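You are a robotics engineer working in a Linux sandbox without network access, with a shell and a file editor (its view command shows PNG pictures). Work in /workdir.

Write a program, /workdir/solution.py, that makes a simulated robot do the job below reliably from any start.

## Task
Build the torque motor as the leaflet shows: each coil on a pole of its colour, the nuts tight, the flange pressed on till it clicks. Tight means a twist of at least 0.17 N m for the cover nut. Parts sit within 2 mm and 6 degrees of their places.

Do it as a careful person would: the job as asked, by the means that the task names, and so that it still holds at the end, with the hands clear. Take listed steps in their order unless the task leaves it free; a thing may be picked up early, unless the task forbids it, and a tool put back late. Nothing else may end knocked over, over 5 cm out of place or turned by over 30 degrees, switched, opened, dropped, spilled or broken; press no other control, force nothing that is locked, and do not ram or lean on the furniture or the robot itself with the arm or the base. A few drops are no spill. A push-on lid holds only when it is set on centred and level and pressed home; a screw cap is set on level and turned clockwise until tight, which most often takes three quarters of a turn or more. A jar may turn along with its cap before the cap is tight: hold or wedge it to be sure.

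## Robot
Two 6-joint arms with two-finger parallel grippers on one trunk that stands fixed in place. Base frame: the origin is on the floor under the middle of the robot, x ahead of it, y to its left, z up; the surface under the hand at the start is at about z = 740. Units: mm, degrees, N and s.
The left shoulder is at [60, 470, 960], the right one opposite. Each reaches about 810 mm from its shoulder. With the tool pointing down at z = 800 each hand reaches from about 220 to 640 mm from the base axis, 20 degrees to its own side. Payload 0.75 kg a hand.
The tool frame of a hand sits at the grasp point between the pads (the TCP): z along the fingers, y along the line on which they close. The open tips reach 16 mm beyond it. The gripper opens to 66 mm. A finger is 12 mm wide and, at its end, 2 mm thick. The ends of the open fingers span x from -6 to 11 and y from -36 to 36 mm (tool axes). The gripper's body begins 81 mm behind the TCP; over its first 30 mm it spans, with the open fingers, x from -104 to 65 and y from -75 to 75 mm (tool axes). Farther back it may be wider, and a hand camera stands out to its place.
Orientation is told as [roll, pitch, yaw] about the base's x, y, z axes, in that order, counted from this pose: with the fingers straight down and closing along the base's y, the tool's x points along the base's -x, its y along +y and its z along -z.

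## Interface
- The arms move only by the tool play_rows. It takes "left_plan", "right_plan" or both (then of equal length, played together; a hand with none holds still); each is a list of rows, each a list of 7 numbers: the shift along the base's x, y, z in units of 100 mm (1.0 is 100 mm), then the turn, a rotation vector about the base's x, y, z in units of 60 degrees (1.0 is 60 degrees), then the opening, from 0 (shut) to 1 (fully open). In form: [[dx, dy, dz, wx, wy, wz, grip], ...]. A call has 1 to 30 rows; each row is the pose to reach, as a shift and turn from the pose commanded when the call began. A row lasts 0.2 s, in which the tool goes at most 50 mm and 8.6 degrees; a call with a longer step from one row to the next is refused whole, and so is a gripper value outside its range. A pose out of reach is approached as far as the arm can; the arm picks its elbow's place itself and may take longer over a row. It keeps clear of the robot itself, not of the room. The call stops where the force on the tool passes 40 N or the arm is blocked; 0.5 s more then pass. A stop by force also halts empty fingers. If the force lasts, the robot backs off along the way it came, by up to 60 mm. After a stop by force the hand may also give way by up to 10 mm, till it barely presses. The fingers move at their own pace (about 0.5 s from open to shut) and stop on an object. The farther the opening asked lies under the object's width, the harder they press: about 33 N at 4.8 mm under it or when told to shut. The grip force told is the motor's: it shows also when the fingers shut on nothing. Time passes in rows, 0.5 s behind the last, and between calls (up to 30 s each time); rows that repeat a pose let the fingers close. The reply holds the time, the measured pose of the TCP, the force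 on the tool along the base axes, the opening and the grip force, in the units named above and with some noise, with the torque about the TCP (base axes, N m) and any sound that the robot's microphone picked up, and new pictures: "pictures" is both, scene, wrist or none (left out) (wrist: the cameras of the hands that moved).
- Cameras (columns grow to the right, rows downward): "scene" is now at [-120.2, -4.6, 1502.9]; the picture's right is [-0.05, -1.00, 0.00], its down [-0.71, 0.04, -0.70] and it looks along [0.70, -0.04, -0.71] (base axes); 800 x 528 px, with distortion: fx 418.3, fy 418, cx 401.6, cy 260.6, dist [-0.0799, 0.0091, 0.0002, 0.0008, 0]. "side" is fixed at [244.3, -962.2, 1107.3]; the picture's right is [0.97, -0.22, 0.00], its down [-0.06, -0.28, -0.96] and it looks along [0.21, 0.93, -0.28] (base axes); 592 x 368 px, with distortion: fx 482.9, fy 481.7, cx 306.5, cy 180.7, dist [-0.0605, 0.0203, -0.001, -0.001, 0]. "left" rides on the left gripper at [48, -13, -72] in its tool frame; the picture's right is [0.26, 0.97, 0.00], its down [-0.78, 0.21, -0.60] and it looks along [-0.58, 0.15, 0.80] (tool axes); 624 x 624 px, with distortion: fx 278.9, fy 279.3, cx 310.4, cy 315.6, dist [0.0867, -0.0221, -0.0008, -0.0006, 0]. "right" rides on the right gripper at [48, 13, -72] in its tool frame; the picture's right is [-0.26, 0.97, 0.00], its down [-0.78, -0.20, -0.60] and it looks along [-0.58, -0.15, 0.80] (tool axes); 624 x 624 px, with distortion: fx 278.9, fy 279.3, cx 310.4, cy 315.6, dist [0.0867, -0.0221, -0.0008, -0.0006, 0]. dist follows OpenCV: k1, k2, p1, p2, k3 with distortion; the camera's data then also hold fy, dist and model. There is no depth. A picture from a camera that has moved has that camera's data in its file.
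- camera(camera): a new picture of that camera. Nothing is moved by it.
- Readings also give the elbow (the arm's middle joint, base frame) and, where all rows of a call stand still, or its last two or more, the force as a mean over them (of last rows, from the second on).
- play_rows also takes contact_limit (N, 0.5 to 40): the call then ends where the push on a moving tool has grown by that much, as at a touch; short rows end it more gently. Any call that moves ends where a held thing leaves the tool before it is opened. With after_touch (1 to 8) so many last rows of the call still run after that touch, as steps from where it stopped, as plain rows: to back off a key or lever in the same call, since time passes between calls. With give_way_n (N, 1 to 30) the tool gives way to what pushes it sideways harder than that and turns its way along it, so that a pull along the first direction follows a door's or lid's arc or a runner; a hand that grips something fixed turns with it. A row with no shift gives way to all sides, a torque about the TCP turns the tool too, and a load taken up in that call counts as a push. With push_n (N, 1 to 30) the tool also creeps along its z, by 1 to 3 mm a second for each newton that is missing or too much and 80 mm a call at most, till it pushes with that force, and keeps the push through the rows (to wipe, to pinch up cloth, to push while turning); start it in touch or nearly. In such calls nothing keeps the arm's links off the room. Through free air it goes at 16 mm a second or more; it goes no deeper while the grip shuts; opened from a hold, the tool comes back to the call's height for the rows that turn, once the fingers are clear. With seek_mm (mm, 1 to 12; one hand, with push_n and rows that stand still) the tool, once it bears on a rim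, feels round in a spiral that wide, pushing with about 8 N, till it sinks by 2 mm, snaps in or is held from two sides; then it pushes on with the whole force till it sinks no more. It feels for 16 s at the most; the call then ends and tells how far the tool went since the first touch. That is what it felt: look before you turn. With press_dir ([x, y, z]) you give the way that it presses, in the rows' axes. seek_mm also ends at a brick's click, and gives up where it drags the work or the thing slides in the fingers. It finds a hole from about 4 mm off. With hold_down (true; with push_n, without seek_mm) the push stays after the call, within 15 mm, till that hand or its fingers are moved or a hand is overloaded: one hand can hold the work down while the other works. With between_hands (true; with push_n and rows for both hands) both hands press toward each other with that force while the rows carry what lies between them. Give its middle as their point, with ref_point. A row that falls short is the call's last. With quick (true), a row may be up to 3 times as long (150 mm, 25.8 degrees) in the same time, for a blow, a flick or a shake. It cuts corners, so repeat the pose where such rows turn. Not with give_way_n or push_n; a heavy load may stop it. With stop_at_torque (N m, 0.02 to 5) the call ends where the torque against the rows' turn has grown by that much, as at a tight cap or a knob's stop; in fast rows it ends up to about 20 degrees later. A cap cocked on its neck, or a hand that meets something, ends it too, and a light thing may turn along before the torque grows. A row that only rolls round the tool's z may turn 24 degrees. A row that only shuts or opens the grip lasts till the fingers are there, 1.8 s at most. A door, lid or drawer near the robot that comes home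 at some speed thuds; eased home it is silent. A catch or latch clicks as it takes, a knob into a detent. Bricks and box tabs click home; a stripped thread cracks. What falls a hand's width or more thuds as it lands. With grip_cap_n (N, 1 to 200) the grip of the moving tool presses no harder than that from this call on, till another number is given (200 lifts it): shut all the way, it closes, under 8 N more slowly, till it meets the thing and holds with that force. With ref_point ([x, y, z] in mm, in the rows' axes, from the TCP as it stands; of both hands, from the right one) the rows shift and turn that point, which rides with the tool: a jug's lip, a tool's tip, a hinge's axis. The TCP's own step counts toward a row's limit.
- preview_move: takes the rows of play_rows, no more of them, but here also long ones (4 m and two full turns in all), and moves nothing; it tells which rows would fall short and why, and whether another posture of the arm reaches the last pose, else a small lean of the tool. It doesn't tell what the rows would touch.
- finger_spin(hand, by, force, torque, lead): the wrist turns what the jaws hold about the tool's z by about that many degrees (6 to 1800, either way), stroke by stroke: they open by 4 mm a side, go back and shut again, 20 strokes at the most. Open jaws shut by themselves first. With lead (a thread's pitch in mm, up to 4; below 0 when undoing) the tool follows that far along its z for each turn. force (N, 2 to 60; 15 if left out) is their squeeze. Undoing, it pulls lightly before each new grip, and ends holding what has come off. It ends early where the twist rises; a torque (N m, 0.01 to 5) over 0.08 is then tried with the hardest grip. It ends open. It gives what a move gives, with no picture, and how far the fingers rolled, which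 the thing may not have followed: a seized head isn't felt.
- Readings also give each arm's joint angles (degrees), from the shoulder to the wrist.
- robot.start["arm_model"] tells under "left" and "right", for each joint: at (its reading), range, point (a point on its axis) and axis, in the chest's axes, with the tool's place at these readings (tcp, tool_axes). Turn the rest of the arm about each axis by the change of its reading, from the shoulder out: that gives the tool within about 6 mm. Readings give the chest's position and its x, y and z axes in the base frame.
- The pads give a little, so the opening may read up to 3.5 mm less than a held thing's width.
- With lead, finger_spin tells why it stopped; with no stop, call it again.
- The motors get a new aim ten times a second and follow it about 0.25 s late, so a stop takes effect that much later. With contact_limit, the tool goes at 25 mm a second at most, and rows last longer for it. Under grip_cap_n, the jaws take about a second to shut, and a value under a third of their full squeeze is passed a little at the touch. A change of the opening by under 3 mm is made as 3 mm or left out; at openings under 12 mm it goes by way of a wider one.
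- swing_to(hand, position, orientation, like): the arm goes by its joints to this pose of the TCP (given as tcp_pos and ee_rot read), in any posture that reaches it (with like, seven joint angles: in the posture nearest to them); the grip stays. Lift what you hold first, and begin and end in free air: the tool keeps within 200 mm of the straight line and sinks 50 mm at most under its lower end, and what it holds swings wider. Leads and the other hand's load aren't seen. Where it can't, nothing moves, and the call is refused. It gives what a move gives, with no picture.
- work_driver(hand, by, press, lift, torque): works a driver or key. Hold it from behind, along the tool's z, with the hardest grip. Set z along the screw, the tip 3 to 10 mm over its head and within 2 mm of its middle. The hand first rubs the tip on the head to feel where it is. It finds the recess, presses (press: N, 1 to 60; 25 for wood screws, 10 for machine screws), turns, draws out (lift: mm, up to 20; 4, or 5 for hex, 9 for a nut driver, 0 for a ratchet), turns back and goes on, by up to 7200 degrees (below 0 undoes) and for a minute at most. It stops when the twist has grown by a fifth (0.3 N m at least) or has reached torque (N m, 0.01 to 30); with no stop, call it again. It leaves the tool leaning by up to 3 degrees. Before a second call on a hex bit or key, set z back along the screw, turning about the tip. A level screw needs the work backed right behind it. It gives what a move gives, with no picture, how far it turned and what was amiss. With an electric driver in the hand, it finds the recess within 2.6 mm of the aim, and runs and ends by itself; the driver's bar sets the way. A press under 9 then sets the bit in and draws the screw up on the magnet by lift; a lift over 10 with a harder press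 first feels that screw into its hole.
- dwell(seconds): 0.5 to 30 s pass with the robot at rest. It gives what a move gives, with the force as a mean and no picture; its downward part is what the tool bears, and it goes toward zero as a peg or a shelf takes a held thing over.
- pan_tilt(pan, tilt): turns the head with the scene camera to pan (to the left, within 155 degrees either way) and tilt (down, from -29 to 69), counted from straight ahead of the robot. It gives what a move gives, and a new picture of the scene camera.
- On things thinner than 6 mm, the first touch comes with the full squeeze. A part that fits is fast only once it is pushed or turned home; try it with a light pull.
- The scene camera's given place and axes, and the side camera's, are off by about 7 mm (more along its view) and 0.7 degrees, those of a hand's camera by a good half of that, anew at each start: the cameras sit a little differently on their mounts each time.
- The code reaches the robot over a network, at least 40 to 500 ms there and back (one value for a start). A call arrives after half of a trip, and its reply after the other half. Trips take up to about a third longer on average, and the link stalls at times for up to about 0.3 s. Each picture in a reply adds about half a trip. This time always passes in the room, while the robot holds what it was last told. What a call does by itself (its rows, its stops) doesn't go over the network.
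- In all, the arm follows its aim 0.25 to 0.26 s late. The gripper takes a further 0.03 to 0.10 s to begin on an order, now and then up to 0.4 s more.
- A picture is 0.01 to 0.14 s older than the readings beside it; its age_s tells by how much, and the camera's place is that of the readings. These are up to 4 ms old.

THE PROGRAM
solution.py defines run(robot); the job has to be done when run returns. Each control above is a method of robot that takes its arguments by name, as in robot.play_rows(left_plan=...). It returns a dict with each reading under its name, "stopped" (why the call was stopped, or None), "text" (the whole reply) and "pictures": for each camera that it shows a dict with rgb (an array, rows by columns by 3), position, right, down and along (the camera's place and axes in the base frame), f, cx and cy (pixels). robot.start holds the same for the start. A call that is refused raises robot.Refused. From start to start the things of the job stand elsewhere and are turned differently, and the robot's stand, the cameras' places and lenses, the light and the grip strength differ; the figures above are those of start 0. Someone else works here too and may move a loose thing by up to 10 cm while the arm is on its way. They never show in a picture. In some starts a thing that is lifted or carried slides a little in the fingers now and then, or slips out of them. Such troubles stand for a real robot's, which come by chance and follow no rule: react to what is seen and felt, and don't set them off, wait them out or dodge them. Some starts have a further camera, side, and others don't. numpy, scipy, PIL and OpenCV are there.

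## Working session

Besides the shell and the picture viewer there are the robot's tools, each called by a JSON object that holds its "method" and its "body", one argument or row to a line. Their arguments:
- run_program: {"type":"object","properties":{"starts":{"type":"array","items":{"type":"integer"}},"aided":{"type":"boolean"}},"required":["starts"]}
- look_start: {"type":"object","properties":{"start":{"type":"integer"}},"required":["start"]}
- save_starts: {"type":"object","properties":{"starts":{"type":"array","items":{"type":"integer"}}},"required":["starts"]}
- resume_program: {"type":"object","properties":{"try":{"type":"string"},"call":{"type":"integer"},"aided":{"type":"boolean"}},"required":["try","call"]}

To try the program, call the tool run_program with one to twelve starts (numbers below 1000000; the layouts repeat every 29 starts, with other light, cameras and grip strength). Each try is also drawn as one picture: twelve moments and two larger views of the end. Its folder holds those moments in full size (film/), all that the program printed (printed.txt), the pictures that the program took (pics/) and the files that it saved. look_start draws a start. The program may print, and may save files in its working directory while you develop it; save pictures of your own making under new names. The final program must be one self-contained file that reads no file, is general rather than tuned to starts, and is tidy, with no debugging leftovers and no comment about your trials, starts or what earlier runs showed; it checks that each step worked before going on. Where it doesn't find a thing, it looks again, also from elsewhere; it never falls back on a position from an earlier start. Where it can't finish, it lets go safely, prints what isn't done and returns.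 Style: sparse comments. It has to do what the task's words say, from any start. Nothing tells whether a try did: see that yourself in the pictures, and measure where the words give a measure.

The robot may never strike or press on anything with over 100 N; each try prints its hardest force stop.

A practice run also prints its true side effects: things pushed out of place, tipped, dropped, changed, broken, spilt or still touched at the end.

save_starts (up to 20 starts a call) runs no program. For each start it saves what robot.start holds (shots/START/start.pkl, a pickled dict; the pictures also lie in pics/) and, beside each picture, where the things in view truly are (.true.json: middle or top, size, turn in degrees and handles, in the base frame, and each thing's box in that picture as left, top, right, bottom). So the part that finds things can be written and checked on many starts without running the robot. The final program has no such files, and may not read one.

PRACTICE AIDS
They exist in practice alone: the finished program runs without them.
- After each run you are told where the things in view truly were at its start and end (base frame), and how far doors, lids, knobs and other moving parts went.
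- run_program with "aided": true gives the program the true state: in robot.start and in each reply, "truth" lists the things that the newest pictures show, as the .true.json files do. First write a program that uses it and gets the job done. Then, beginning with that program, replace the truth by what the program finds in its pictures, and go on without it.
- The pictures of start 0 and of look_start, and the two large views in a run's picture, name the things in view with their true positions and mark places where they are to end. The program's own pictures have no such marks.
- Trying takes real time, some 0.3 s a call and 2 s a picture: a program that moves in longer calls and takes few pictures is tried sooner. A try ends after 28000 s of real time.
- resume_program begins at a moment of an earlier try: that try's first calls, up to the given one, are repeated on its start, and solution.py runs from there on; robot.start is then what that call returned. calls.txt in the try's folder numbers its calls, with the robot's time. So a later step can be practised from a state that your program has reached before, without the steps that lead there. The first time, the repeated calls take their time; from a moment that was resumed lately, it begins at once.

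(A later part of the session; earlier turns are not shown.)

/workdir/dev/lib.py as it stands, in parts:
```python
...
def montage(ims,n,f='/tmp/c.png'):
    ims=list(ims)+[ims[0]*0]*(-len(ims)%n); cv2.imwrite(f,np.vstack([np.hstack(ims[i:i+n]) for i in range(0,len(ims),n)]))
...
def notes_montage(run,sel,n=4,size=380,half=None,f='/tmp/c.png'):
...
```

{"method": "run_program", "body": {
  "starts": [0,11,14,15,19,22,25,28],
  "aided": true
}}

```text
start 0: the program ran to its end; ended at 709 s after 479 calls; force stops 0; side effects: none; picture: runs/022_start0/film.png
truly, at the start (base frame, mm): motor stator middle [466.0, -78.0, 776.0], turned -96.0 degrees; red coil middle [294.0, -125.0, 752.0], turned 9.0 degrees; yellow coil middle [286.0, 25.0, 752.0], turned 116.0 degrees; blue coil middle [597.0, 82.0, 752.0], turned -95.0 degrees; red coil middle [554.0, 196.0, 752.0], turned -66.0 degrees; yellow coil middle [477.0, 59.0, 752.0], turned 175.0 degrees; blue coil middle [337.0, 82.0, 752.0], turned -31.0 degrees; ball bearing middle [436.0, 218.0, 745.0], turned 1.0 degrees; magnet rotor middle [336.0, -270.0, 761.0], turned -173.0 degrees; motor cover middle [547.0, -330.0, 750.0], turned -102.0 degrees; output flange middle [632.0, -84.0, 747.0], turned -3.0 degrees; cover nut middle [401.0, 58.0, 749.0], turned -72.0 degrees; cover nut middle [622.0, -169.0, 749.0], turned -144.0 degrees; cover nut middle [409.0, 132.0, 749.0], turned 145.0 degrees; green plug middle [430.0, -618.0, 747.0], turned 1.0 degrees
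truly, at the end (base frame, mm): motor stator middle [465.0, -78.0, 776.0], turned -96.0 degrees; red coil middle [461.0, -124.0, 768.0], turned -13.0 degrees; yellow coil middle [503.0, -105.0, 768.0], turned 60.0 degrees; blue coil middle [507.0, -59.0, 768.0], turned -103.0 degrees; red coil middle [471.0, -33.0, 768.0], turned -86.0 degrees; yellow coil middle [429.0, -51.0, 768.0], turned 176.0 degrees; blue coil middle [423.0, -97.0, 768.0], turned 19.0 degrees; ball bearing middle [465.0, -78.0, 789.0], turned -1.0 degrees; magnet rotor middle [465.0, -78.0, 805.0], turned -174.0 degrees; motor cover middle [465.0, -78.0, 806.0], turned -97.0 degrees; output flange middle [300.0, -184.0, 747.0], turned -3.0 degrees; cover nut middle [535.0, -86.0, 816.0], turned -92.0 degrees; cover nut middle [622.0, -169.0, 749.0], turned -144.0 degrees; cover nut middle [409.0, 132.0, 749.0], turned 145.0 degrees; leaflet middle [778.0, -66.0, 873.0], turned -90.0 degrees; small impeller middle [535.0, 790.0, 770.0], turned -90.0 degrees
Traceback (most recent call last):
  File "solution.py", line 1183, in measure
    motor = self.sight_motor(picture, kind, self.motor.at(foot))
  File "solution.py", line 1178, in sight_motor
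    raise Trouble('the motor is not where it was')
<run_path>.Trouble: the motor is not where it was

start 11: the program ran to its end; ended at 537 s after 335 calls; force stops 4, the hardest at 40 N; side effects: none; picture: runs/022_start11/film.png
truly, at the start (base frame, mm): motor stator middle [540.0, -31.0, 776.0], turned -85.0 degrees; red coil middle [653.0, 100.0, 752.0], turned -55.0 degrees; yellow coil middle [346.0, 134.0, 752.0], turned -56.0 degrees; blue coil middle [355.0, 51.0, 752.0], turned -89.0 degrees; red coil middle [525.0, -214.0, 752.0], turned 144.0 degrees; yellow coil middle [675.0, 261.0, 752.0], turned 144.0 degrees; blue coil middle [366.0, 228.0, 752.0], turned -54.0 degrees; ball bearing middle [444.0, 133.0, 745.0], turned -154.0 degrees; magnet rotor middle [390.0, -322.0, 761.0], turned 93.0 degrees; motor cover middle [573.0, -344.0, 750.0], turned 173.0 degrees; output flange middle [477.0, 222.0, 747.0], turned 126.0 degrees; cover nut middle [326.0, -200.0, 749.0], turned -171.0 degrees; cover nut middle [641.0, 171.0, 749.0], turned -170.0 degrees; cover nut middle [380.0, -34.0, 749.0], turned -30.0 degrees
truly, at the end (base frame, mm): motor stator middle [537.0, -28.0, 776.0], turned -82.0 degrees; red coil middle [530.0, 17.0, 768.0], turned -51.0 degrees; yellow coil middle [494.0, -12.0, 768.0], turned -53.0 degrees; blue coil middle [501.0, -57.0, 768.0], turned -141.0 degrees; red coil middle [544.0, -74.0, 768.0], turned 148.0 degrees; yellow coil middle [580.0, -46.0, 768.0], turned 97.0 degrees; blue coil middle [369.0, 224.0, 752.0], turned -54.0 degrees; ball bearing middle [444.0, 133.0, 745.0], turned -154.0 degrees; magnet rotor middle [390.0, -322.0, 761.0], turned 93.0 degrees; motor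 cover middle [573.0, -344.0, 750.0], turned 173.0 degrees; output flange middle [477.0, 222.0, 747.0], turned 126.0 degrees; cover nut middle [326.0, -200.0, 749.0], turned -171.0 degrees; cover nut middle [641.0, 171.0, 749.0], turned -170.0 degrees; cover nut middle [380.0, -34.0, 749.0], turned -30.0 degrees; green plug middle [480.0, -568.0, 747.0], turned 1.0 degrees; yellow plug middle [380.0, -668.0, 747.0], turned 1.0 degrees
Traceback (most recent call last):
  File "solution.py", line 1367, in sight
    return self.sight_motor(picture, kind, hand.foot())
           ~~~~~~~~~~~~~~~~^^^^^^^^^^^^^^^^^^^^^^^^^^^^
  File "solution.py", line 1178, in sight_motor
    raise Trouble('the motor is not where it was')
<run_path>.Trouble: the motor is not where it was

start 14: the program ran to its end; ended at 543 s after 351 calls; force stops 0; side effects: none; picture: runs/022_start14/film.png
truly, at the start (base frame, mm): motor stator middle [535.0, 16.0, 776.0], turned -138.0 degrees; red coil middle [359.0, 180.0, 752.0], turned -49.0 degrees; yellow coil middle [343.0, 261.0, 752.0], turned -10.0 degrees; blue coil middle [361.0, -81.0, 752.0], turned 98.0 degrees; red coil middle [293.0, -62.0, 752.0], turned 30.0 degrees; yellow coil middle [546.0, 270.0, 752.0], turned -101.0 degrees; blue coil middle [272.0, 53.0, 752.0], turned 78.0 degrees; ball bearing middle [325.0, 7.0, 745.0], turned 88.0 degrees; magnet rotor middle [305.0, -258.0, 761.0], turned -56.0 degrees; motor cover middle [552.0, -221.0, 750.0], turned -86.0 degrees; output flange middle [580.0, 363.0, 747.0], turned -109.0 degrees; cover nut middle [636.0, 203.0, 749.0], turned -106.0 degrees; cover nut middle [335.0, 76.0, 749.0], turned -117.0 degrees; cover nut middle [412.0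, 176.0, 749.0], turned -158.0 degrees
truly, at the end (base frame, mm): motor stator middle [535.0, 16.0, 776.0], turned -138.0 degrees; red coil middle [569.0, 47.0, 768.0], turned -89.0 degrees; yellow coil middle [545.0, -29.0, 768.0], turned -11.0 degrees; blue coil middle [491.0, 30.0, 768.0], turned 96.0 degrees; red coil middle [501.0, -15.0, 768.0], turned 60.0 degrees; yellow coil middle [525.0, 61.0, 768.0], turned -111.0 degrees; blue coil middle [578.0, 2.0, 768.0], turned 125.0 degrees; ball bearing middle [535.0, 16.0, 789.0], turned 106.0 degrees; magnet rotor middle [534.0, 16.0, 805.0], turned -30.0 degrees; motor cover middle [553.0, -219.0, 750.0], turned -87.0 degrees; output flange middle [580.0, 363.0, 747.0], turned -109.0 degrees; cover nut middle [636.0, 203.0, 749.0], turned -106.0 degrees; cover nut middle [335.0, 76.0, 749.0], turned -117.0 degrees; cover nut middle [412.0, 176.0, 749.0], turned -158.0 degrees; green plug middle [430.0, -518.0, 747.0], turned 1.0 degrees; orange plug middle [480.0, -548.0, 747.0], turned 1.0 degrees
Traceback (most recent call last):
  File "solution.py", line 1367, in sight
    return self.sight_motor(picture, kind, hand.foot())
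           ~~~~~~~~~~~~~~~~^^^^^^^^^^^^^^^^^^^^^^^^^^^^
  File "solution.py", line 1178, in sight_motor
    raise Trouble('the motor is not where it was')
<run_path>.Trouble: the motor is not where it was

start 15: the program ran to its end; ended at 679 s after 453 calls; force stops 0; side effects: none; picture: runs/022_start15/film.png
truly, at the start (base frame, mm): motor stator middle [585.0, -50.0, 776.0], turned -159.0 degrees; red coil middle [311.0, 43.0, 752.0], turned 44.0 degrees; yellow coil middle [373.0, 151.0, 752.0], turned -52.0 degrees; blue coil middle [579.0, 100.0, 752.0], turned 32.0 degrees; red coil middle [439.0, -11.0, 752.0], turned 87.0 degrees; yellow coil middle [368.0, -75.0, 752.0], turned 51.0 degrees; blue coil middle [676.0, 212.0, 752.0], turned 27.0 degrees; ball bearing middle [371.0, 236.0, 745.0], turned -157.0 degrees; magnet rotor middle [410.0, -265.0, 761.0], turned -99.0 degrees; motor cover middle [598.0, -284.0, 750.0], turned -175.0 degrees; output flange middle [447.0, 168.0, 747.0], turned -34.0 degrees; cover nut middle [634.0, 119.0, 749.0], turned 11.0 degrees; cover nut middle [350.0, -149.0, 749.0], turned 139.0 degrees; cover nut middle [303.0, -200.0, 749.0], turned 36.0 degrees
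truly, at the end (base frame, mm): motor stator middle [585.0, -50.0, 776.0], turned -159.0 degrees; red coil middle [628.0, -33.0, 768.0], turned 24.0 degrees; yellow coil middle [592.0, -5.0, 768.0], turned -42.0 degrees; blue coil middle [549.0, -21.0, 768.0], turned 12.0 degrees; red coil middle [542.0, -67.0, 768.0], turned 107.0 degrees; yellow coil middle [578.0, -95.0, 768.0], turned 41.0 degrees; blue coil middle [621.0, -79.0, 768.0], turned -24.0 degrees; ball bearing middle [585.0, -50.0, 789.0], turned 173.0 degrees; magnet rotor middle [585.0, -50.0, 805.0], turned -59.0 degrees; motor cover middle [598.0, -283.0, 750.0], turned -175.0 degrees; output flange middle [447.0, 168.0, 747.0], turned -34.0 degrees; cover nut middle [634.0, 119.0, 749.0], turned 11.0 degrees; cover nut middle [350.0, -149.0, 749.0], turned 139.0 degrees; cover nut middle [303.0, -200.0, 749.0], turned 36.0 degrees; leaflet middle [817.0, -76.0, 873.0], turned -92.0 degrees; green plug middle [480.0, -568.0, 747.0], turned 1.0 degrees
Traceback (most recent call last):
  File "solution.py", line 1367, in sight
    return self.sight_motor(picture, kind, hand.foot())
           ~~~~~~~~~~~~~~~~^^^^^^^^^^^^^^^^^^^^^^^^^^^^
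  File "solution.py", line 1178, in sight_motor
    raise Trouble('the motor is not where it was')
<run_path>.Trouble: the motor is not where it was

start 19: the program ran to its end; ended at 646 s after 428 calls; force stops 0; side effects: none; picture: runs/022_start19/film.png
truly, at the start (base frame, mm): motor stator middle [474.0, -159.0, 776.0], turned 97.0 degrees; red coil middle [577.0, 33.0, 752.0], turned -144.0 degrees; yellow coil middle [427.0, 30.0, 752.0], turned -31.0 degrees; blue coil middle [330.0, 215.0, 752.0], turned 22.0 degrees; red coil middle [591.0, -27.0, 752.0], turned -149.0 degrees; yellow coil middle [605.0, -171.0, 752.0], turned -61.0 degrees; blue coil middle [416.0, 147.0, 752.0], turned -81.0 degrees; ball bearing middle [617.0, 175.0, 745.0], turned -80.0 degrees; magnet rotor middle [362.0, -406.0, 761.0], turned -176.0 degrees; motor cover middle [537.0, -362.0, 750.0], turned -100.0 degrees; output flange middle [493.0, 201.0, 747.0], turned -129.0 degrees; cover nut middle [353.0, 7.0, 749.0], turned 15.0 degrees; cover nut middle [362.0, 65.0, 749.0], turned -58.0 degrees; cover nut middle [500.0, 6.0, 749.0], turned 0.0 degrees
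truly, at the end (base frame, mm): motor stator middle [474.0, -159.0, 776.0], turned 97.0 degrees; red coil middle [468.0, -114.0, 768.0], turned -134.0 degrees; yellow coil middle [516.0, -177.0, 768.0], turned -11.0 degrees; blue coil middle [437.0, -187.0, 768.0], turned -48.0 degrees; red coil middle [480.0, -205.0, 768.0], turned -159.0 degrees; yellow coil middle [432.0, -141.0, 768.0], turned -50.0 degrees; blue coil middle [510.0, -131.0, 768.0], turned -41.0 degrees; ball bearing middle [474.0, -159.0, 789.0], turned -131.0 degrees; magnet rotor middle [474.0, -159.0, 805.0], turned -146.0 degrees; motor cover middle [474.0, -159.0, 806.0], turned -23.0 degrees; output flange middle [493.0, 201.0, 747.0], turned -129.0 degrees; cover nut middle [501.0, -95.0, 816.0], turned -5.0 degrees; cover nut middle [362.0, 65.0, 749.0], turned -58.0 degrees; cover nut middle [500.0, 6.0, 749.0], turned 0.0 degrees; leaflet middle [751.0, -176.0, 873.0], turned -88.0 degrees; small impeller middle [535.0, 740.0, 770.0], turned -90.0 degrees
Traceback (most recent call last):
  File "solution.py", line 1183, in measure
    motor = self.sight_motor(picture, kind, self.motor.at(foot))
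  File "solution.py", line 1178, in sight_motor
    raise Trouble('the motor is not where it was')
<run_path>.Trouble: the motor is not where it was

start 22: the program ran to its end; ended at 325 s after 191 calls; force stops 0; side effects: none; picture: runs/022_start22/film.png
truly, at the start (base frame, mm): motor stator middle [615.0, -68.0, 776.0], turned 4.0 degrees; red coil middle [380.0, 356.0, 752.0], turned 70.0 degrees; yellow coil middle [350.0, 234.0, 752.0], turned 146.0 degrees; blue coil middle [478.0, 13.0, 752.0], turned 17.0 degrees; red coil middle [482.0, 300.0, 752.0], turned -179.0 degrees; yellow coil middle [400.0, 98.0, 752.0], turned 129.0 degrees; blue coil middle [633.0, 162.0, 752.0], turned -172.0 degrees; ball bearing middle [404.0, 183.0, 745.0], turned 179.0 degrees; magnet rotor middle [417.0, -208.0, 761.0], turned 179.0 degrees; motor cover middle [605.0, -283.0, 750.0], turned 80.0 degrees; output flange middle [485.0, 135.0, 747.0], turned -91.0 degrees; cover nut middle [465.0, -52.0, 749.0], turned 154.0 degrees; cover nut middle [385.0, -59.0, 749.0], turned -86.0 degrees; cover nut middle [425.0, 26.0, 749.0], turned 92.0 degrees
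truly, at the end (base frame, mm): motor stator middle [615.0, -68.0, 776.0], turned 4.0 degrees; red coil middle [569.0, -71.0, 768.0], turned 9.0 degrees; yellow coil middle [370.0, 71.0, 752.0], turned 135.0 degrees; blue coil middle [478.0, 13.0, 752.0], turned 17.0 degrees; red coil middle [661.0, -65.0, 768.0], turned 100.0 degrees; yellow coil middle [595.0, -109.0, 768.0], turned 89.0 degrees; blue coil middle [633.0, 162.0, 752.0], turned -172.0 degrees; ball bearing middle [404.0, 183.0, 745.0], turned 179.0 degrees; magnet rotor middle [417.0, -208.0, 761.0], turned 179.0 degrees; motor cover middle [605.0, -283.0, 750.0], turned 80.0 degrees; output flange middle [485.0, 135.0, 747.0], turned -91.0 degrees; cover nut middle [465.0, -52.0, 749.0], turned 154.0 degrees; cover nut middle [385.0, -59.0, 749.0], turned -86.0 degrees; cover nut middle [425.0, 26.0, 749.0], turned 92.0 degrees
Traceback (most recent call last):
  File "solution.py", line 270, in <lambda>
    self.persist(lambda: self.line([(P, R)], speed), **options)
                         ~~~~~~~~~^^^^^^^^^^^^^^^^^
  File "solution.py", line 259, in line
    raise Trouble(f'the {self.side} arm cannot reach {np.round(pose[0])}')
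<run_path>.Trouble: the right arm cannot reach [370.  68. 786.]

start 25: the program ran to its end; ended at 386 s after 262 calls; force stops 8, the hardest at 40 N; side effects: none; picture: runs/022_start25/film.png
truly, at the start (base frame, mm): motor stator middle [571.0, -4.0, 776.0], turned -11.0 degrees; red coil middle [530.0, 389.0, 752.0], turned -49.0 degrees; yellow coil middle [408.0, 26.0, 752.0], turned -32.0 degrees; blue coil middle [383.0, 93.0, 752.0], turned -7.0 degrees; red coil middle [605.0, 146.0, 752.0], turned 106.0 degrees; yellow coil middle [516.0, 192.0, 752.0], turned 169.0 degrees; blue coil middle [457.0, 168.0, 752.0], turned 130.0 degrees; ball bearing middle [403.0, 348.0, 745.0], turned 10.0 degrees; magnet rotor middle [436.0, -265.0, 761.0], turned 41.0 degrees; motor cover middle [664.0, -253.0, 750.0], turned -63.0 degrees; output flange middle [621.0, 314.0, 747.0], turned -63.0 degrees; cover nut middle [392.0, 268.0, 749.0], turned 84.0 degrees; cover nut middle [395.0, 172.0, 749.0], turned 4.0 degrees; cover nut middle [383.0, -33.0, 749.0], turned -158.0 degrees
truly, at the end (base frame, mm): motor stator middle [569.0, -3.0, 776.0], turned -10.0 degrees; red coil middle [538.0, 384.0, 752.0], turned -54.0 degrees; yellow coil middle [408.0, 26.0, 752.0], turned -32.0 degrees; blue coil middle [383.0, 93.0, 752.0], turned -7.0 degrees; red coil middle [524.0, 6.0, 768.0], turned 87.0 degrees; yellow coil middle [516.0, 192.0, 752.0], turned 169.0 degrees; blue coil middle [457.0, 168.0, 752.0], turned 130.0 degrees; ball bearing middle [403.0, 348.0, 745.0], turned 10.0 degrees; magnet rotor middle [436.0, -265.0, 761.0], turned 41.0 degrees; motor cover middle [664.0, -253.0, 750.0], turned -63.0 degrees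; output flange middle [621.0, 314.0, 747.0], turned -63.0 degrees; cover nut middle [392.0, 268.0, 749.0], turned 84.0 degrees; cover nut middle [395.0, 172.0, 749.0], turned 4.0 degrees; cover nut middle [383.0, -33.0, 749.0], turned -158.0 degrees; yellow plug middle [430.0, -618.0, 747.0], turned 1.0 degrees; green plug middle [530.0, -518.0, 747.0], turned 1.0 degrees
Traceback (most recent call last):
  File "solution.py", line 237, in follow
    self.play(aims, **options)
    ~~~~~~~~~^^^^^^^^^^^^^^^^^
  File "solution.py", line 226, in play
    raise Stopped(stopped)
<run_path>.Stopped: stopped in row 2 (left hand): the force on the tool passed its limit at 40 N (the readings are from after the stop); the commanded pose is now the measured one

start 28: the program ran to its end; ended at 556 s after 351 calls; force stops 1, the hardest at 40 N; side effects: none; picture: runs/022_start28/film.png
truly, at the start (base frame, mm): motor stator middle [465.0, 22.0, 776.0], turned -90.0 degrees; red coil middle [649.0, 329.0, 752.0], turned 1.0 degrees; yellow coil middle [504.0, 215.0, 752.0], turned 52.0 degrees; blue coil middle [595.0, 144.0, 752.0], turned -87.0 degrees; red coil middle [425.0, -168.0, 752.0], turned 20.0 degrees; yellow coil middle [612.0, 247.0, 752.0], turned 103.0 degrees; blue coil middle [527.0, 300.0, 752.0], turned 154.0 degrees; ball bearing middle [307.0, 406.0, 745.0], turned -99.0 degrees; magnet rotor middle [329.0, -295.0, 761.0], turned -144.0 degrees; motor cover middle [557.0, -363.0, 750.0], turned 107.0 degrees; output flange middle [342.0, 186.0, 747.0], turned -67.0 degrees; cover nut middle [587.0, 4.0, 749.0], turned 101.0 degrees; cover nut middle [328.0, -121.0, 749.0], turned -30.0 degrees; cover nut middle [416.0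, 327.0, 749.0], turned -126.0 degrees; leaflet middle [773.0, -11.0, 873.0], turned -90.0 degrees
truly, at the end (base frame, mm): motor stator middle [465.0, 22.0, 776.0], turned -90.0 degrees; red coil middle [465.0, 68.0, 768.0], turned -29.0 degrees; yellow coil middle [425.0, 45.0, 768.0], turned 42.0 degrees; blue coil middle [504.0, 45.0, 768.0], turned -117.0 degrees; red coil middle [465.0, -24.0, 768.0], turned 30.0 degrees; yellow coil middle [504.0, -1.0, 768.0], turned 113.0 degrees; blue coil middle [425.0, -1.0, 768.0], turned 114.0 degrees; ball bearing middle [465.0, 22.0, 789.0], turned -89.0 degrees; magnet rotor middle [465.0, 21.0, 805.0], turned -153.0 degrees; motor cover middle [558.0, -363.0, 750.0], turned 107.0 degrees; output flange middle [342.0, 186.0, 747.0], turned -67.0 degrees; cover nut middle [305.0, 4.0, 749.0], turned 90.0 degrees; cover nut middle [328.0, -121.0, 749.0], turned -30.0 degrees; cover nut middle [416.0, 327.0, 749.0], turned -126.0 degrees; orange plug middle [480.0, -548.0, 747.0], turned 1.0 degrees; green plug middle [430.0, -518.0, 747.0], turned 1.0 degrees
Traceback (most recent call last):
  File "solution.py", line 1367, in sight
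    return self.sight_motor(picture, kind, hand.foot())
           ~~~~~~~~~~~~~~~~^^^^^^^^^^^^^^^^^^^^^^^^^^^^
  File "solution.py", line 1178, in sight_motor
    raise Trouble('the motor is not where it was')
<run_path>.Trouble: the motor is not where it was
```

```bash
cd /workdir; for s in 0 11 14 15 19 22 25 28; do echo "--- $s"; grep -E "TROUBLE|STOPPED|real time" runs/022_start$s/out.txt | cut -c1-150 | head -12; done; for s in 0 19 28 14; do echo "-- $s"; grep -E "sight" runs/022_start$s/out.txt | grep -o "sup [0-9.]*" | cut -c5- | tr '\n' ' '; echo; done
```

```text
--- 0
[194 325s] STOPPED stopped in row 3 (left hand): the held thing left the tool; the commanded pose is now the measured one
[458 671s] TROUBLE Trouble the motor is not where it was
[467 688s] TROUBLE Trouble the motor is not where it was
[476 705s] TROUBLE Trouble the motor is not where it was
[479 709s] real time 611 cpu 34 MB 164
--- 11
[266 420s] STOPPED stopped in row 2 (left hand): the force on the tool passed its limit at 40 N (the readings are from after the stop); the commanded
[275 431s] STOPPED stopped in row 2 (left hand): the force on the tool passed its limit at 40 N (the readings are from after the stop); the commanded
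[281 438s] STOPPED stopped in row 4 (left hand): the force on the tool passed its limit at 40 N (the readings are from after the stop); the commanded
[284 443s] TROUBLE Trouble the motor is not where it was
[285 444s] STOPPED stopped in row 2 (left hand): the force on the tool passed its limit at 40 N (the readings are from after the stop); the commanded
[306 484s] TROUBLE Trouble the motor is not where it was
[326 521s] TROUBLE Trouble the motor is not where it was
[335 537s] real time 446 cpu 23 MB 164
--- 14
[306 470s] TROUBLE Trouble the motor is not where it was
[323 498s] TROUBLE Trouble the motor is not where it was
[342 529s] TROUBLE Trouble the motor is not where it was
[351 543s] real time 451 cpu 28 MB 168
--- 15
[410 609s] TROUBLE Trouble the motor is not where it was
[427 637s] TROUBLE Trouble the motor is not where it was
[444 665s] TROUBLE Trouble the motor is not where it was
[453 679s] real time 571 cpu 28 MB 168
--- 19
[407 606s] TROUBLE Trouble the motor is not where it was
[416 624s] TROUBLE Trouble the motor is not where it was
[425 642s] TROUBLE Trouble the motor is not where it was
[428 646s] real time 536 cpu 44 MB 161
--- 22
[178 299s] TROUBLE Trouble the right arm cannot reach [370.  67. 786.]
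[183 310s] TROUBLE Trouble the right arm cannot reach [371.  66. 785.]
[188 321s] TROUBLE Trouble the right arm cannot reach [370.  68. 786.]
[191 325s] real time 247 cpu 23 MB 155
--- 25
[80 142s] STOPPED stopped in row 2 (left hand): the force on the tool passed its limit at 40 N (the readings are from after the stop); the commanded
[114 197s] STOPPED stopped in row 1 (left hand): the force on the tool passed its limit at 40 N (the readings are from after the stop); the commanded
[174 279s] STOPPED stopped in row 2 (left hand): the force on the tool passed its limit at 40 N (the readings are from after the stop); the commanded
[177 283s] STOPPED stopped in row 2 (left hand): the force on the tool passed its limit at 40 N (the readings are from after the stop); the commanded
[189 297s] STOPPED stopped in row 4 (left hand): the force on the tool passed its limit at 40 N (the readings are from after the stop); the commanded
[229 340s] STOPPED stopped in row 2 (left hand): the force on the tool passed its limit at 40 N (the readings are from after the stop); the commanded
[235 348s] STOPPED stopped in row 2 (left hand): the force on the tool passed its limit at 40 N (the readings are from after the stop); the commanded
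[251 366s] STOPPED stopped in row 2 (left hand): the force on the tool passed its limit at 40 N (the readings are from after the stop); the commanded
[262 386s] real time 309 cpu 16 MB 151
--- 28
[125 214s] STOPPED stopped in row 1 (left hand): the force on the tool passed its limit at 40 N (the readings are from after the stop); the commanded
[306 481s] TROUBLE Trouble the motor is not where it was
[323 511s] TROUBLE Trouble the motor is not where it was
[342 542s] TROUBLE Trouble the motor is not where it was
[351 556s] real time 452 cpu 33 MB 167
-- 0
0.89 0.80 0.81 0.81 0.74 0.76 0.79 0.78 0.75 0.77 0.67 0.70 0.77 0.72 0.73 0.78 0.69 0.68 0.70 0.66 0.66 0.87 0.88 0.81 0.52 0.48 0.52 0.62 0.64 0.57 0.54 0.32 0.54 0.30 0.57 0.32 
-- 19
0.80 0.74 0.75 0.81 0.74 0.73 0.76 0.72 0.69 0.74 0.71 0.65 0.66 0.70 0.70 0.69 0.67 0.67 0.61 0.62 0.64 0.77 0.91 0.83 0.40 0.44 0.48 0.50 0.45 0.38 0.49 0.32 0.40 0.34 0.48 0.31 
-- 28
0.76 0.71 0.72 0.77 0.69 0.70 0.69 0.70 0.69 0.64 0.59 0.64 0.57 0.57 0.67 0.66 0.66 0.66 0.63 0.60 0.62 0.58 0.58 0.54 0.51 0.70 0.21 0.21 0.20 
-- 14
0.85 0.83 0.80 0.79 0.75 0.73 0.82 0.76 0.77 0.68 0.60 0.61 0.76 0.73 0.74 0.65 0.60 0.64 0.69 0.69 0.68 0.67 0.72 0.81 0.23 0.21 0.23 
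```

```bash
cd /workdir; cat > /tmp/v.py <<'E'
exec(open('/workdir/dev/lib.py').read())
ims=[]
for run,calls in (('022_start14',(306,)),('022_start28',(306,)),('022_start19',(407,)),('022_start0',(458,)),('022_start11',(306,)),('022_start15',(410,))):
    notes_montage(run,lambda i,tag: i in calls and 'sight' in tag,n=1,size=520); ims.append(cv2.imread('/tmp/c.png')[:520])
montage(ims,3)
E
python /tmp/v.py; sed -n '/\[29[0-9] /,/\[307 /p' runs/022_start14/out.txt | cut -c1-220 | tail -12;  sed -n '/\[39[0-9] /,/\[408 /p' runs/022_start19/out.txt | cut -c1-220 | tail -22
```

```text
    self.insert(move)
    ~~~~~~~~~~~^^^^^^
  File "solution.py", line 1371, in insert
    insertion = Insertion(move, sight())
                                ~~~~~^^
  File "solution.py", line 1367, in sight
    return self.sight_motor(picture, kind, hand.foot())
           ~~~~~~~~~~~~~~~~^^^^^^^^^^^^^^^^^^^^^^^^^^^^
  File "solution.py", line 1178, in sight_motor
    raise Trouble('the motor is not where it was')
<run_path>.Trouble: the motor is not where it was
[351 543s] real time 451 cpu 28 MB 168
Traceback (most recent call last):
  File "solution.py", line 1590, in run
    try: (globals().get('experiment') or _run)(robot)
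         ~~~~~~~~~~~~~~~~~~~~~~~~~~~~~~~~~~~~~^^^^^^^
  File "solution.py", line 1492, in run
    Work(robot).build()
    ~~~~~~~~~~~~~~~~~^^
  File "solution.py", line 1487, in build
    self.insist(self.tighten if kind is NUT else self.press_flange, self.motor.fitted[-1][1])
    ~~~~~~~~~~~^^^^^^^^^^^^^^^^^^^^^^^^^^^^^^^^^^^^^^^^^^^^^^^^^^^^^^^^^^^^^^^^^^^^^^^^^^^^^^
  File "solution.py", line 1472, in insist
    return step(*arguments)
  File "solution.py", line 1414, in tighten
    fit = self.measure(hand.look(), NUT, foot)
  File "solution.py", line 1537, in _measured
    f=_measure(self,p,kind,foot); show(f,'measure '+kind.name); trace('measured',kind.name,round(foot[2],1),f.off,f'tilt {f.tilt:.1f} sup {f.support:.2f}/{f.count}'); return f
  File "solution.py", line 1183, in measure
    motor = self.sight_motor(picture, kind, self.motor.at(foot))
  File "solution.py", line 1178, in sight_motor
    raise Trouble('the motor is not where it was')
<run_path>.Trouble: the motor is not where it was
[428 646s] real time 536 cpu 44 MB 161
```

View /tmp/c.png

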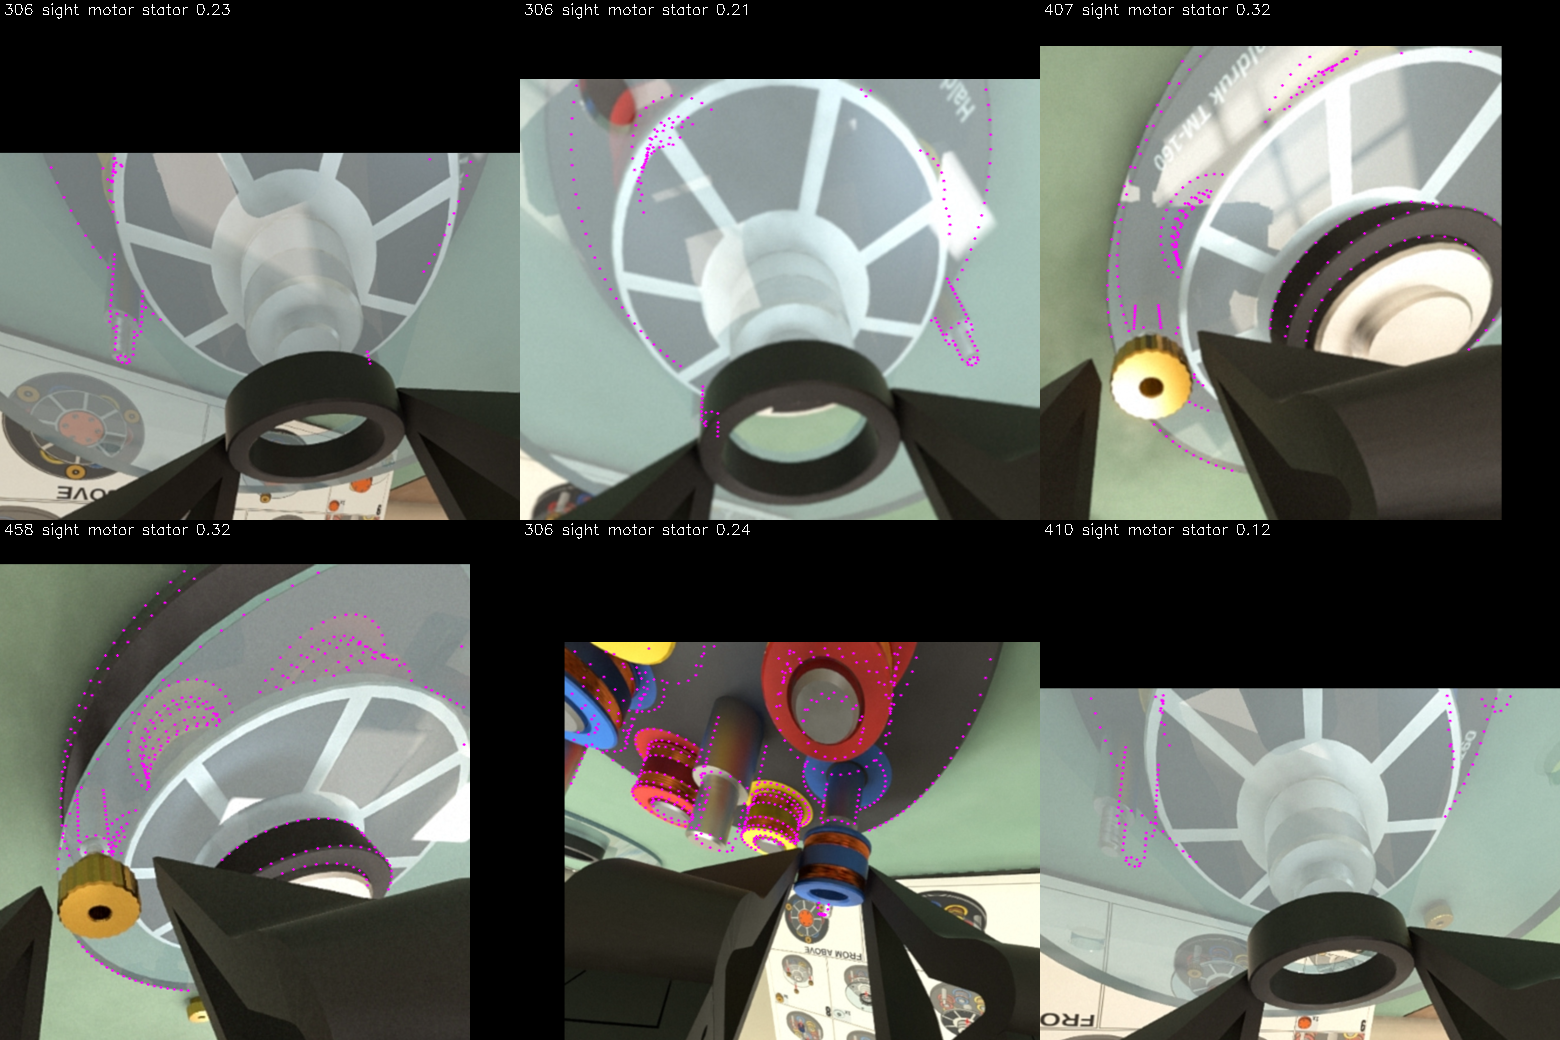

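```bash
cd /workdir; awk '/^\[25[0-9] /,/^\[286 /' runs/022_start11/out.txt | cut -c1-190 | head -50; grep -h "measured" runs/022_start*/out.txt | cut -d']' -f2- | sort | awk '{printf "%s;", $0} END{print ""}' | sed 's/ measured //g; s/  */ /g' | cut -c1-5000
```

```text
[250 402s]     press 4 [-0.2  -1.31 40.6 ] 
[251 403s]     press 4 [ 0.21 -1.29 40.53] 
[252 404s]     press 4 [ 0.42 -1.29 40.41] 
[253 406s]     press 4 [ 0.79 -2.51 39.77] 
[254 407s]     press 4 [ 0.9  -2.42 39.66] 
[254 407s]     feel 41 [ 0.9  -2.42 39.66] 
[256 409s]   settle 0.9 2 [-0.31  0.07 -1.34] [-0.54 -0.33 -1.94]
[256 409s]     hover 41 [-0.54  1.77 42.16] 
[257 410s]     press 4.2 [-0.59  1.62 42.26] 
[258 411s]     press 7 [-0.3   1.19 41.93] 
[259 412s]     press 7 [-0.22  0.84 41.56] 
[260 413s]     press 7 [ 0.42  0.32 41.11] 
[261 414s]     press 7 [-0.34 -0.69 40.27] 
[262 415s]     press 7 [ 0.47 -0.59 37.81] 
[262 415s]     feel 41 [ 0.47 -0.59 37.81] 
[262 415s]     enter 41 [ 0.47 -0.59 37.81] True
[266 420s] STOPPED stopped in row 2 (left hand): the force on the tool passed its limit at 40 N (the readings are from after the stop); the commanded
[270 425s]     press 4 [ 0.44 -0.67 24.19] 
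[272 427s]     press 6 [ 0.51 -0.67 22.25] 
[274 429s]     press 8 [ 0.56 -0.4  21.89] 
[275 431s] STOPPED stopped in row 2 (left hand): the force on the tool passed its limit at 40 N (the readings are from after the stop); the commanded
[278 435s]     press 10 [ 0.98 -0.76 20.6 ] 
[280 437s]     press 12 [ 0.68 -0.24 18.9 ] 
[280 437s]     sink [ 0.68 -0.24 18.9 ] False
[281 438s] STOPPED stopped in row 4 (left hand): the force on the tool passed its limit at 40 N (the readings are from after the stop); the commanded
[284 443s]   held blue coil t [576.92  -2.55 762.47] tilt [1.67 0.77] yaw 10.5 sup 0.52/153 ([573.0, 0.0, 774.0], -45.0, 3)
[284 443s]   sight motor stator t [537.46 -31.45 740.25] tilt [-0.12  0.37] yaw 35.1 sup 0.31/424 ([537.0, -28.0, 776.0], -82.0, 0)
[284 443s] TROUBLE Trouble the motor is not where it was
[285 444s] STOPPED stopped in row 2 (left hand): the force on the tool passed its limit at 40 N (the readings are from after the stop); the commanded
[289 456s]   held blue coil t [368.02 229.51 757.49] tilt [ 0.39 -0.18] yaw 0.2 sup 0.76/153 ([365.0, 229.0, 769.0], -55.0, 1)
[295 462s] ===== blue coil
[295 462s]   plan blue coil left lean 40 take -50 give -40 cost 26.5 [370.47 225.07] seat [46.  0.  0.] cpu 0.2
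[297 468s]   locate blue coil t [370.74 224.83 739.53] tilt [-0.17 -0.44] yaw 0.0 sup 0.80/225 ([367.0, 225.0, 752.0], -54.0, 0)
[297 468s]   plan blue coil left lean 40 take -50 give -40 cost 26.5 [370.74 224.83] seat [46.  0.  0.] cpu 0.2
[299 471s]   settle 0.7 1 [ 0.65  0.75 -0.16] [ 0.   -0.13  0.43]
[300 472s]   settle 0.5 0 [0.15 0.46 0.1 ] [0.09 0.21 0.23]
[304 481s]   held blue coil t [581.68  -4.2  828.44] tilt [ 0.03 -0.63] yaw 10.5 sup 0.79/157 ([578.0, -1.0, 840.0], -45.0, 0)
[304 481s]   sight motor stator t [541.69 -31.82 738.97] tilt [0.17 0.6 ] yaw 36.5 sup 0.38/520 ([537.0, -28.0, 776.0], -82.0, 0)
[306 484s]   held blue coil t [579.65  -3.32 787.78] tilt [-0.07 -0.73] yaw 10.6 sup 0.79/158 ([576.0, -1.0, 799.0], -45.0, 0)
[306 484s]   sight motor stator t [543.7  -32.94 738.57] tilt [-0.07  0.9 ] yaw 35.2 sup 0.24/604 ([537.0, -28.0, 776.0], -82.0, 0)
[306 484s] TROUBLE Trouble the motor is not where it was
[309 493s]   held blue coil t [369.59 226.08 758.08] tilt [-0.21 -0.79] yaw 0.3 sup 0.80/157 ([367.0, 226.0, 770.0], -55.0, 0)
[315 500s] ===== blue coil
[315 500s]   plan blue coil left lean 40 take -50 give -40 cost 26.4 [370.72 224.75] seat [46.  0.  0.] cpu 0.2
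[317 505s]   locate blue coil t [370.61 224.5  739.6 ] tilt [-0.19 -0.46] yaw 0.0 sup 0.80/225 ([368.0, 224.0, 752.0], -55.0, 0)
[317 505s]   plan blue coil left lean 40 take -50 give -40 cost 26.4 [370.61 224.5 ] seat [46.  0.  0.] cpu 0.2
[318 507s]   settle 0.4 0 [ 0.66  0.04 -0.24] [-0.2  -0.2   0.01]
[320 509s]   settle 0.9 1 [-0.32  0.83 -0.71] [0.01 0.14 0.18]
[324 518s]   held blue coil t [581.65  -3.02 828.71] tilt [-0.2  -0.55] yaw 10.5 sup 0.77/155 ([578.0, -1.0, 840.0], -45.0, 0)
[324 518s]   sight motor stator t [541.6  -31.4  739.27] tilt [-0.61  0.41] yaw 37.1 sup 0.44/526 ([537.0, -28.0, 776.0], -82.0, 0)
 File "solution.py", line 1537, in _measured; File "solution.py", line 1537, in _measured; STOPPED stopped in row 3 (left hand): the held thing left the tool; the commanded pose is now theone;ball bearing 44.0 [ 0.05 -0.16 0.11] tilt 0.4 sup 0.93/149;ball bearing 44.0 [ 0.18 -0. 0.65] tilt 0.8 sup 0.74/166;ball bearing 44.0 [-0.09 0.07 0.52] tilt 0.6 sup 0.89/148;ball bearing 44.0 [-0.09 -0.02 0.51] tilt 1.6 sup 0.70/156;ball bearing 44.0 [-0.1 -0.14 0.4 ] tilt 0.4 sup 0.95/149;blue coil 16.0 [ 0. 0.1 -0.12] tilt 0.4 sup 0.70/211;blue coil 16.0 [ 0.08 -0.09 -0.03] tilt 0.3 sup 0.64/208;blue coil 16.0 [ 0.13 0.16 -0.1 ] tilt 0.4 sup 0.70/193;blue coil 16.0 [ 0.2 -0.59 -0.47] tilt 1.1 sup 0.66/198;blue coil 16.0 [ 0.24 -0.4 0.13] tilt 0.1 sup 0.65/205;blue coil 16.0 [-0.1 0.19 -0.09] tilt 0.4 sup 0.67/206;blue coil 16.0 [-0.23 -0. -0.15] tilt 0.3 sup 0.71/165;blue coil 16.0 [-0.45 0.06 -0.07] tilt 0.9 sup 0.66/192;blue coil 16.0 [-0.45 -0.44 -0.6 ] tilt 0.7 sup 0.69/134;blue coil 16.0 [-0.5 -0.19 -0.06] tilt 1.2 sup 0.72/217;blue coil 16.0 [0.08 0.47 0.57] tilt 0.1 sup 0.62/209;cover nut 67.5 [-0.03 0.61 -0.82] tilt 1.2 sup 0.90/121;cover nut 67.5 [-0.14 0.61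 -0.49] tilt 1.8 sup 0.87/120;cover nut 67.5 [-0.14 -0.32 0.42] tilt 0.6 sup 0.91/127;cover nut 67.5 [-0.41 -0.45 -0.41] tilt 1.1 sup 0.84/122;cover nut 67.5 [-0.49 -0.74 0.17] tilt 0.8 sup 0.94/126;cover nut 67.5 [-0.81 -0.81 0.08] tilt 0.8 sup 0.88/124;cover nut 67.5 [0.54 1.61 1.04] tilt 1.6 sup 0.93/121;cover nut 67.5 [0.58 1.31 0.2 ] tilt 1.6 sup 0.83/122;magnet rotor 44.0 [ 0.25 -0.59 -0.07] tilt 0.3 sup 0.83/323;magnet rotor 44.0 [ 0.74 -0.32 0.13] tilt 0.4 sup 0.77/240;magnet rotor 44.0 [ 0.75 -0.01 0.09] tilt 0.5 sup 0.80/288;magnet rotor 44.0 [ 0.76 -0.98 -0.06] tilt 0.5 sup 0.76/254;magnet rotor 44.0 [0.19 0.18 0. ] tilt 0.2 sup 0.87/327;motor cover 56.0 [ 0.37 -0.42 0. ] tilt 0.2 sup 0.81/213;motor cover 56.0 [0.32 0.4 0.14] tilt 0.1 sup 0.78/216;red coil 16.0 [ 0.09 -0.73 -0.33] tilt 0.4 sup 0.70/144;red coil 16.0 [ 0.11 0.06 -0.26] tilt 0.3 sup 0.64/201;red coil 16.0 [ 0.22 -0.53 -0.17] tilt 0.4 sup 0.64/154;red coil 16.0 [ 0.26 0.05 -0.19] tilt 0.3 sup 0.63/170;red coil 16.0 [ 0.31 -0.54 -0.71] tilt 0.6 sup 0.78/129;red coil 16.0 [ 0.32 -0.32 -0.48] tilt 0.3 sup 0.72/195;red coil 16.0 [ 0.34 -0.22 -0.25] tilt 1.1 sup 0.69/145;red coil 16.0 [ 0.37 -0.92 -0.26] tilt 1.0 sup 0.71/213;red coil 16.0 [ 0.48 0.23 -0.38] tilt 0.3 sup 0.77/206;red coil 16.0 [ 0.57 0.14 -0.58] tilt 0.4 sup 0.79/206;red coil 16.0 [ 0.71 0.08 -0.55] tilt 0.4 sup 0.77/132;red coil 16.0 [-0.3 -0.44 -0.25] tilt 0.5 sup 0.68/156;red coil 16.0 [-0.32 -0.51 -0.48] tilt 1.0 sup 0.73/210;red coil 16.0 [-0.34 -0.14 -0.44] tilt 0.5 sup 0.79/204;red coil 16.0 [-0.56 -0.43 -0.21] tilt 0.8 sup 0.67/214;yellow coil 16.0 [ 0.15 -0.04 0.07] tilt 0.7 sup 0.75/214;yellow coil 16.0 [ 0.17 -0.58 0.02] tilt 1.5 sup 0.70/194;yellow coil 16.0 [ 0.19 -0.29 0.49] tilt 0.8 sup 0.81/192;yellow coil 16.0 [ 0.2 -0.04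 -0.19] tilt 0.9 sup 0.73/210;yellow coil 16.0 [ 0.27 -0.07 -0.04] tilt 0.7 sup 0.70/207;yellow coil 16.0 [ 0.42 -0.06 -0.56] tilt 1.0 sup 0.66/209;yellow coil 16.0 [ 0.43 -0.62 0.15] tilt 1.5 sup 0.68/199;yellow coil 16.0 [-0.01 -0.09 -0.14] tilt 1.1 sup 0.72/206;yellow coil 16.0 [-0.16 0.28 0.21] tilt 0.7 sup 0.61/207;yellow coil 16.0 [-0.29 -0.12 -0.08] tilt 1.2 sup 0.70/217;yellow coil 16.0 [-0.34 0.11 0.15] tilt 0.4 sup 0.72/155;yellow coil 16.0 [-0.47 -0.17 0.32] tilt 0.7 sup 0.72/209;yellow coil 16.0 [-0.65 -0.37 -0.5 ] tilt 0.8 sup 0.77/210;,1),f.off,f'tilt {f.tilt:.1f} sup {f.support:.2f}/{f.count}'); return f;,1),f.off,f'tilt {f.tilt:.1f} sup {f.support:.2f}/{f.count}'); return f;<run_path>.Stopped: stopped in row 2 (left hand): the force on the tool passed its limit at 40 N (the readings are from after the stop); the commanded pose is now theone;
```

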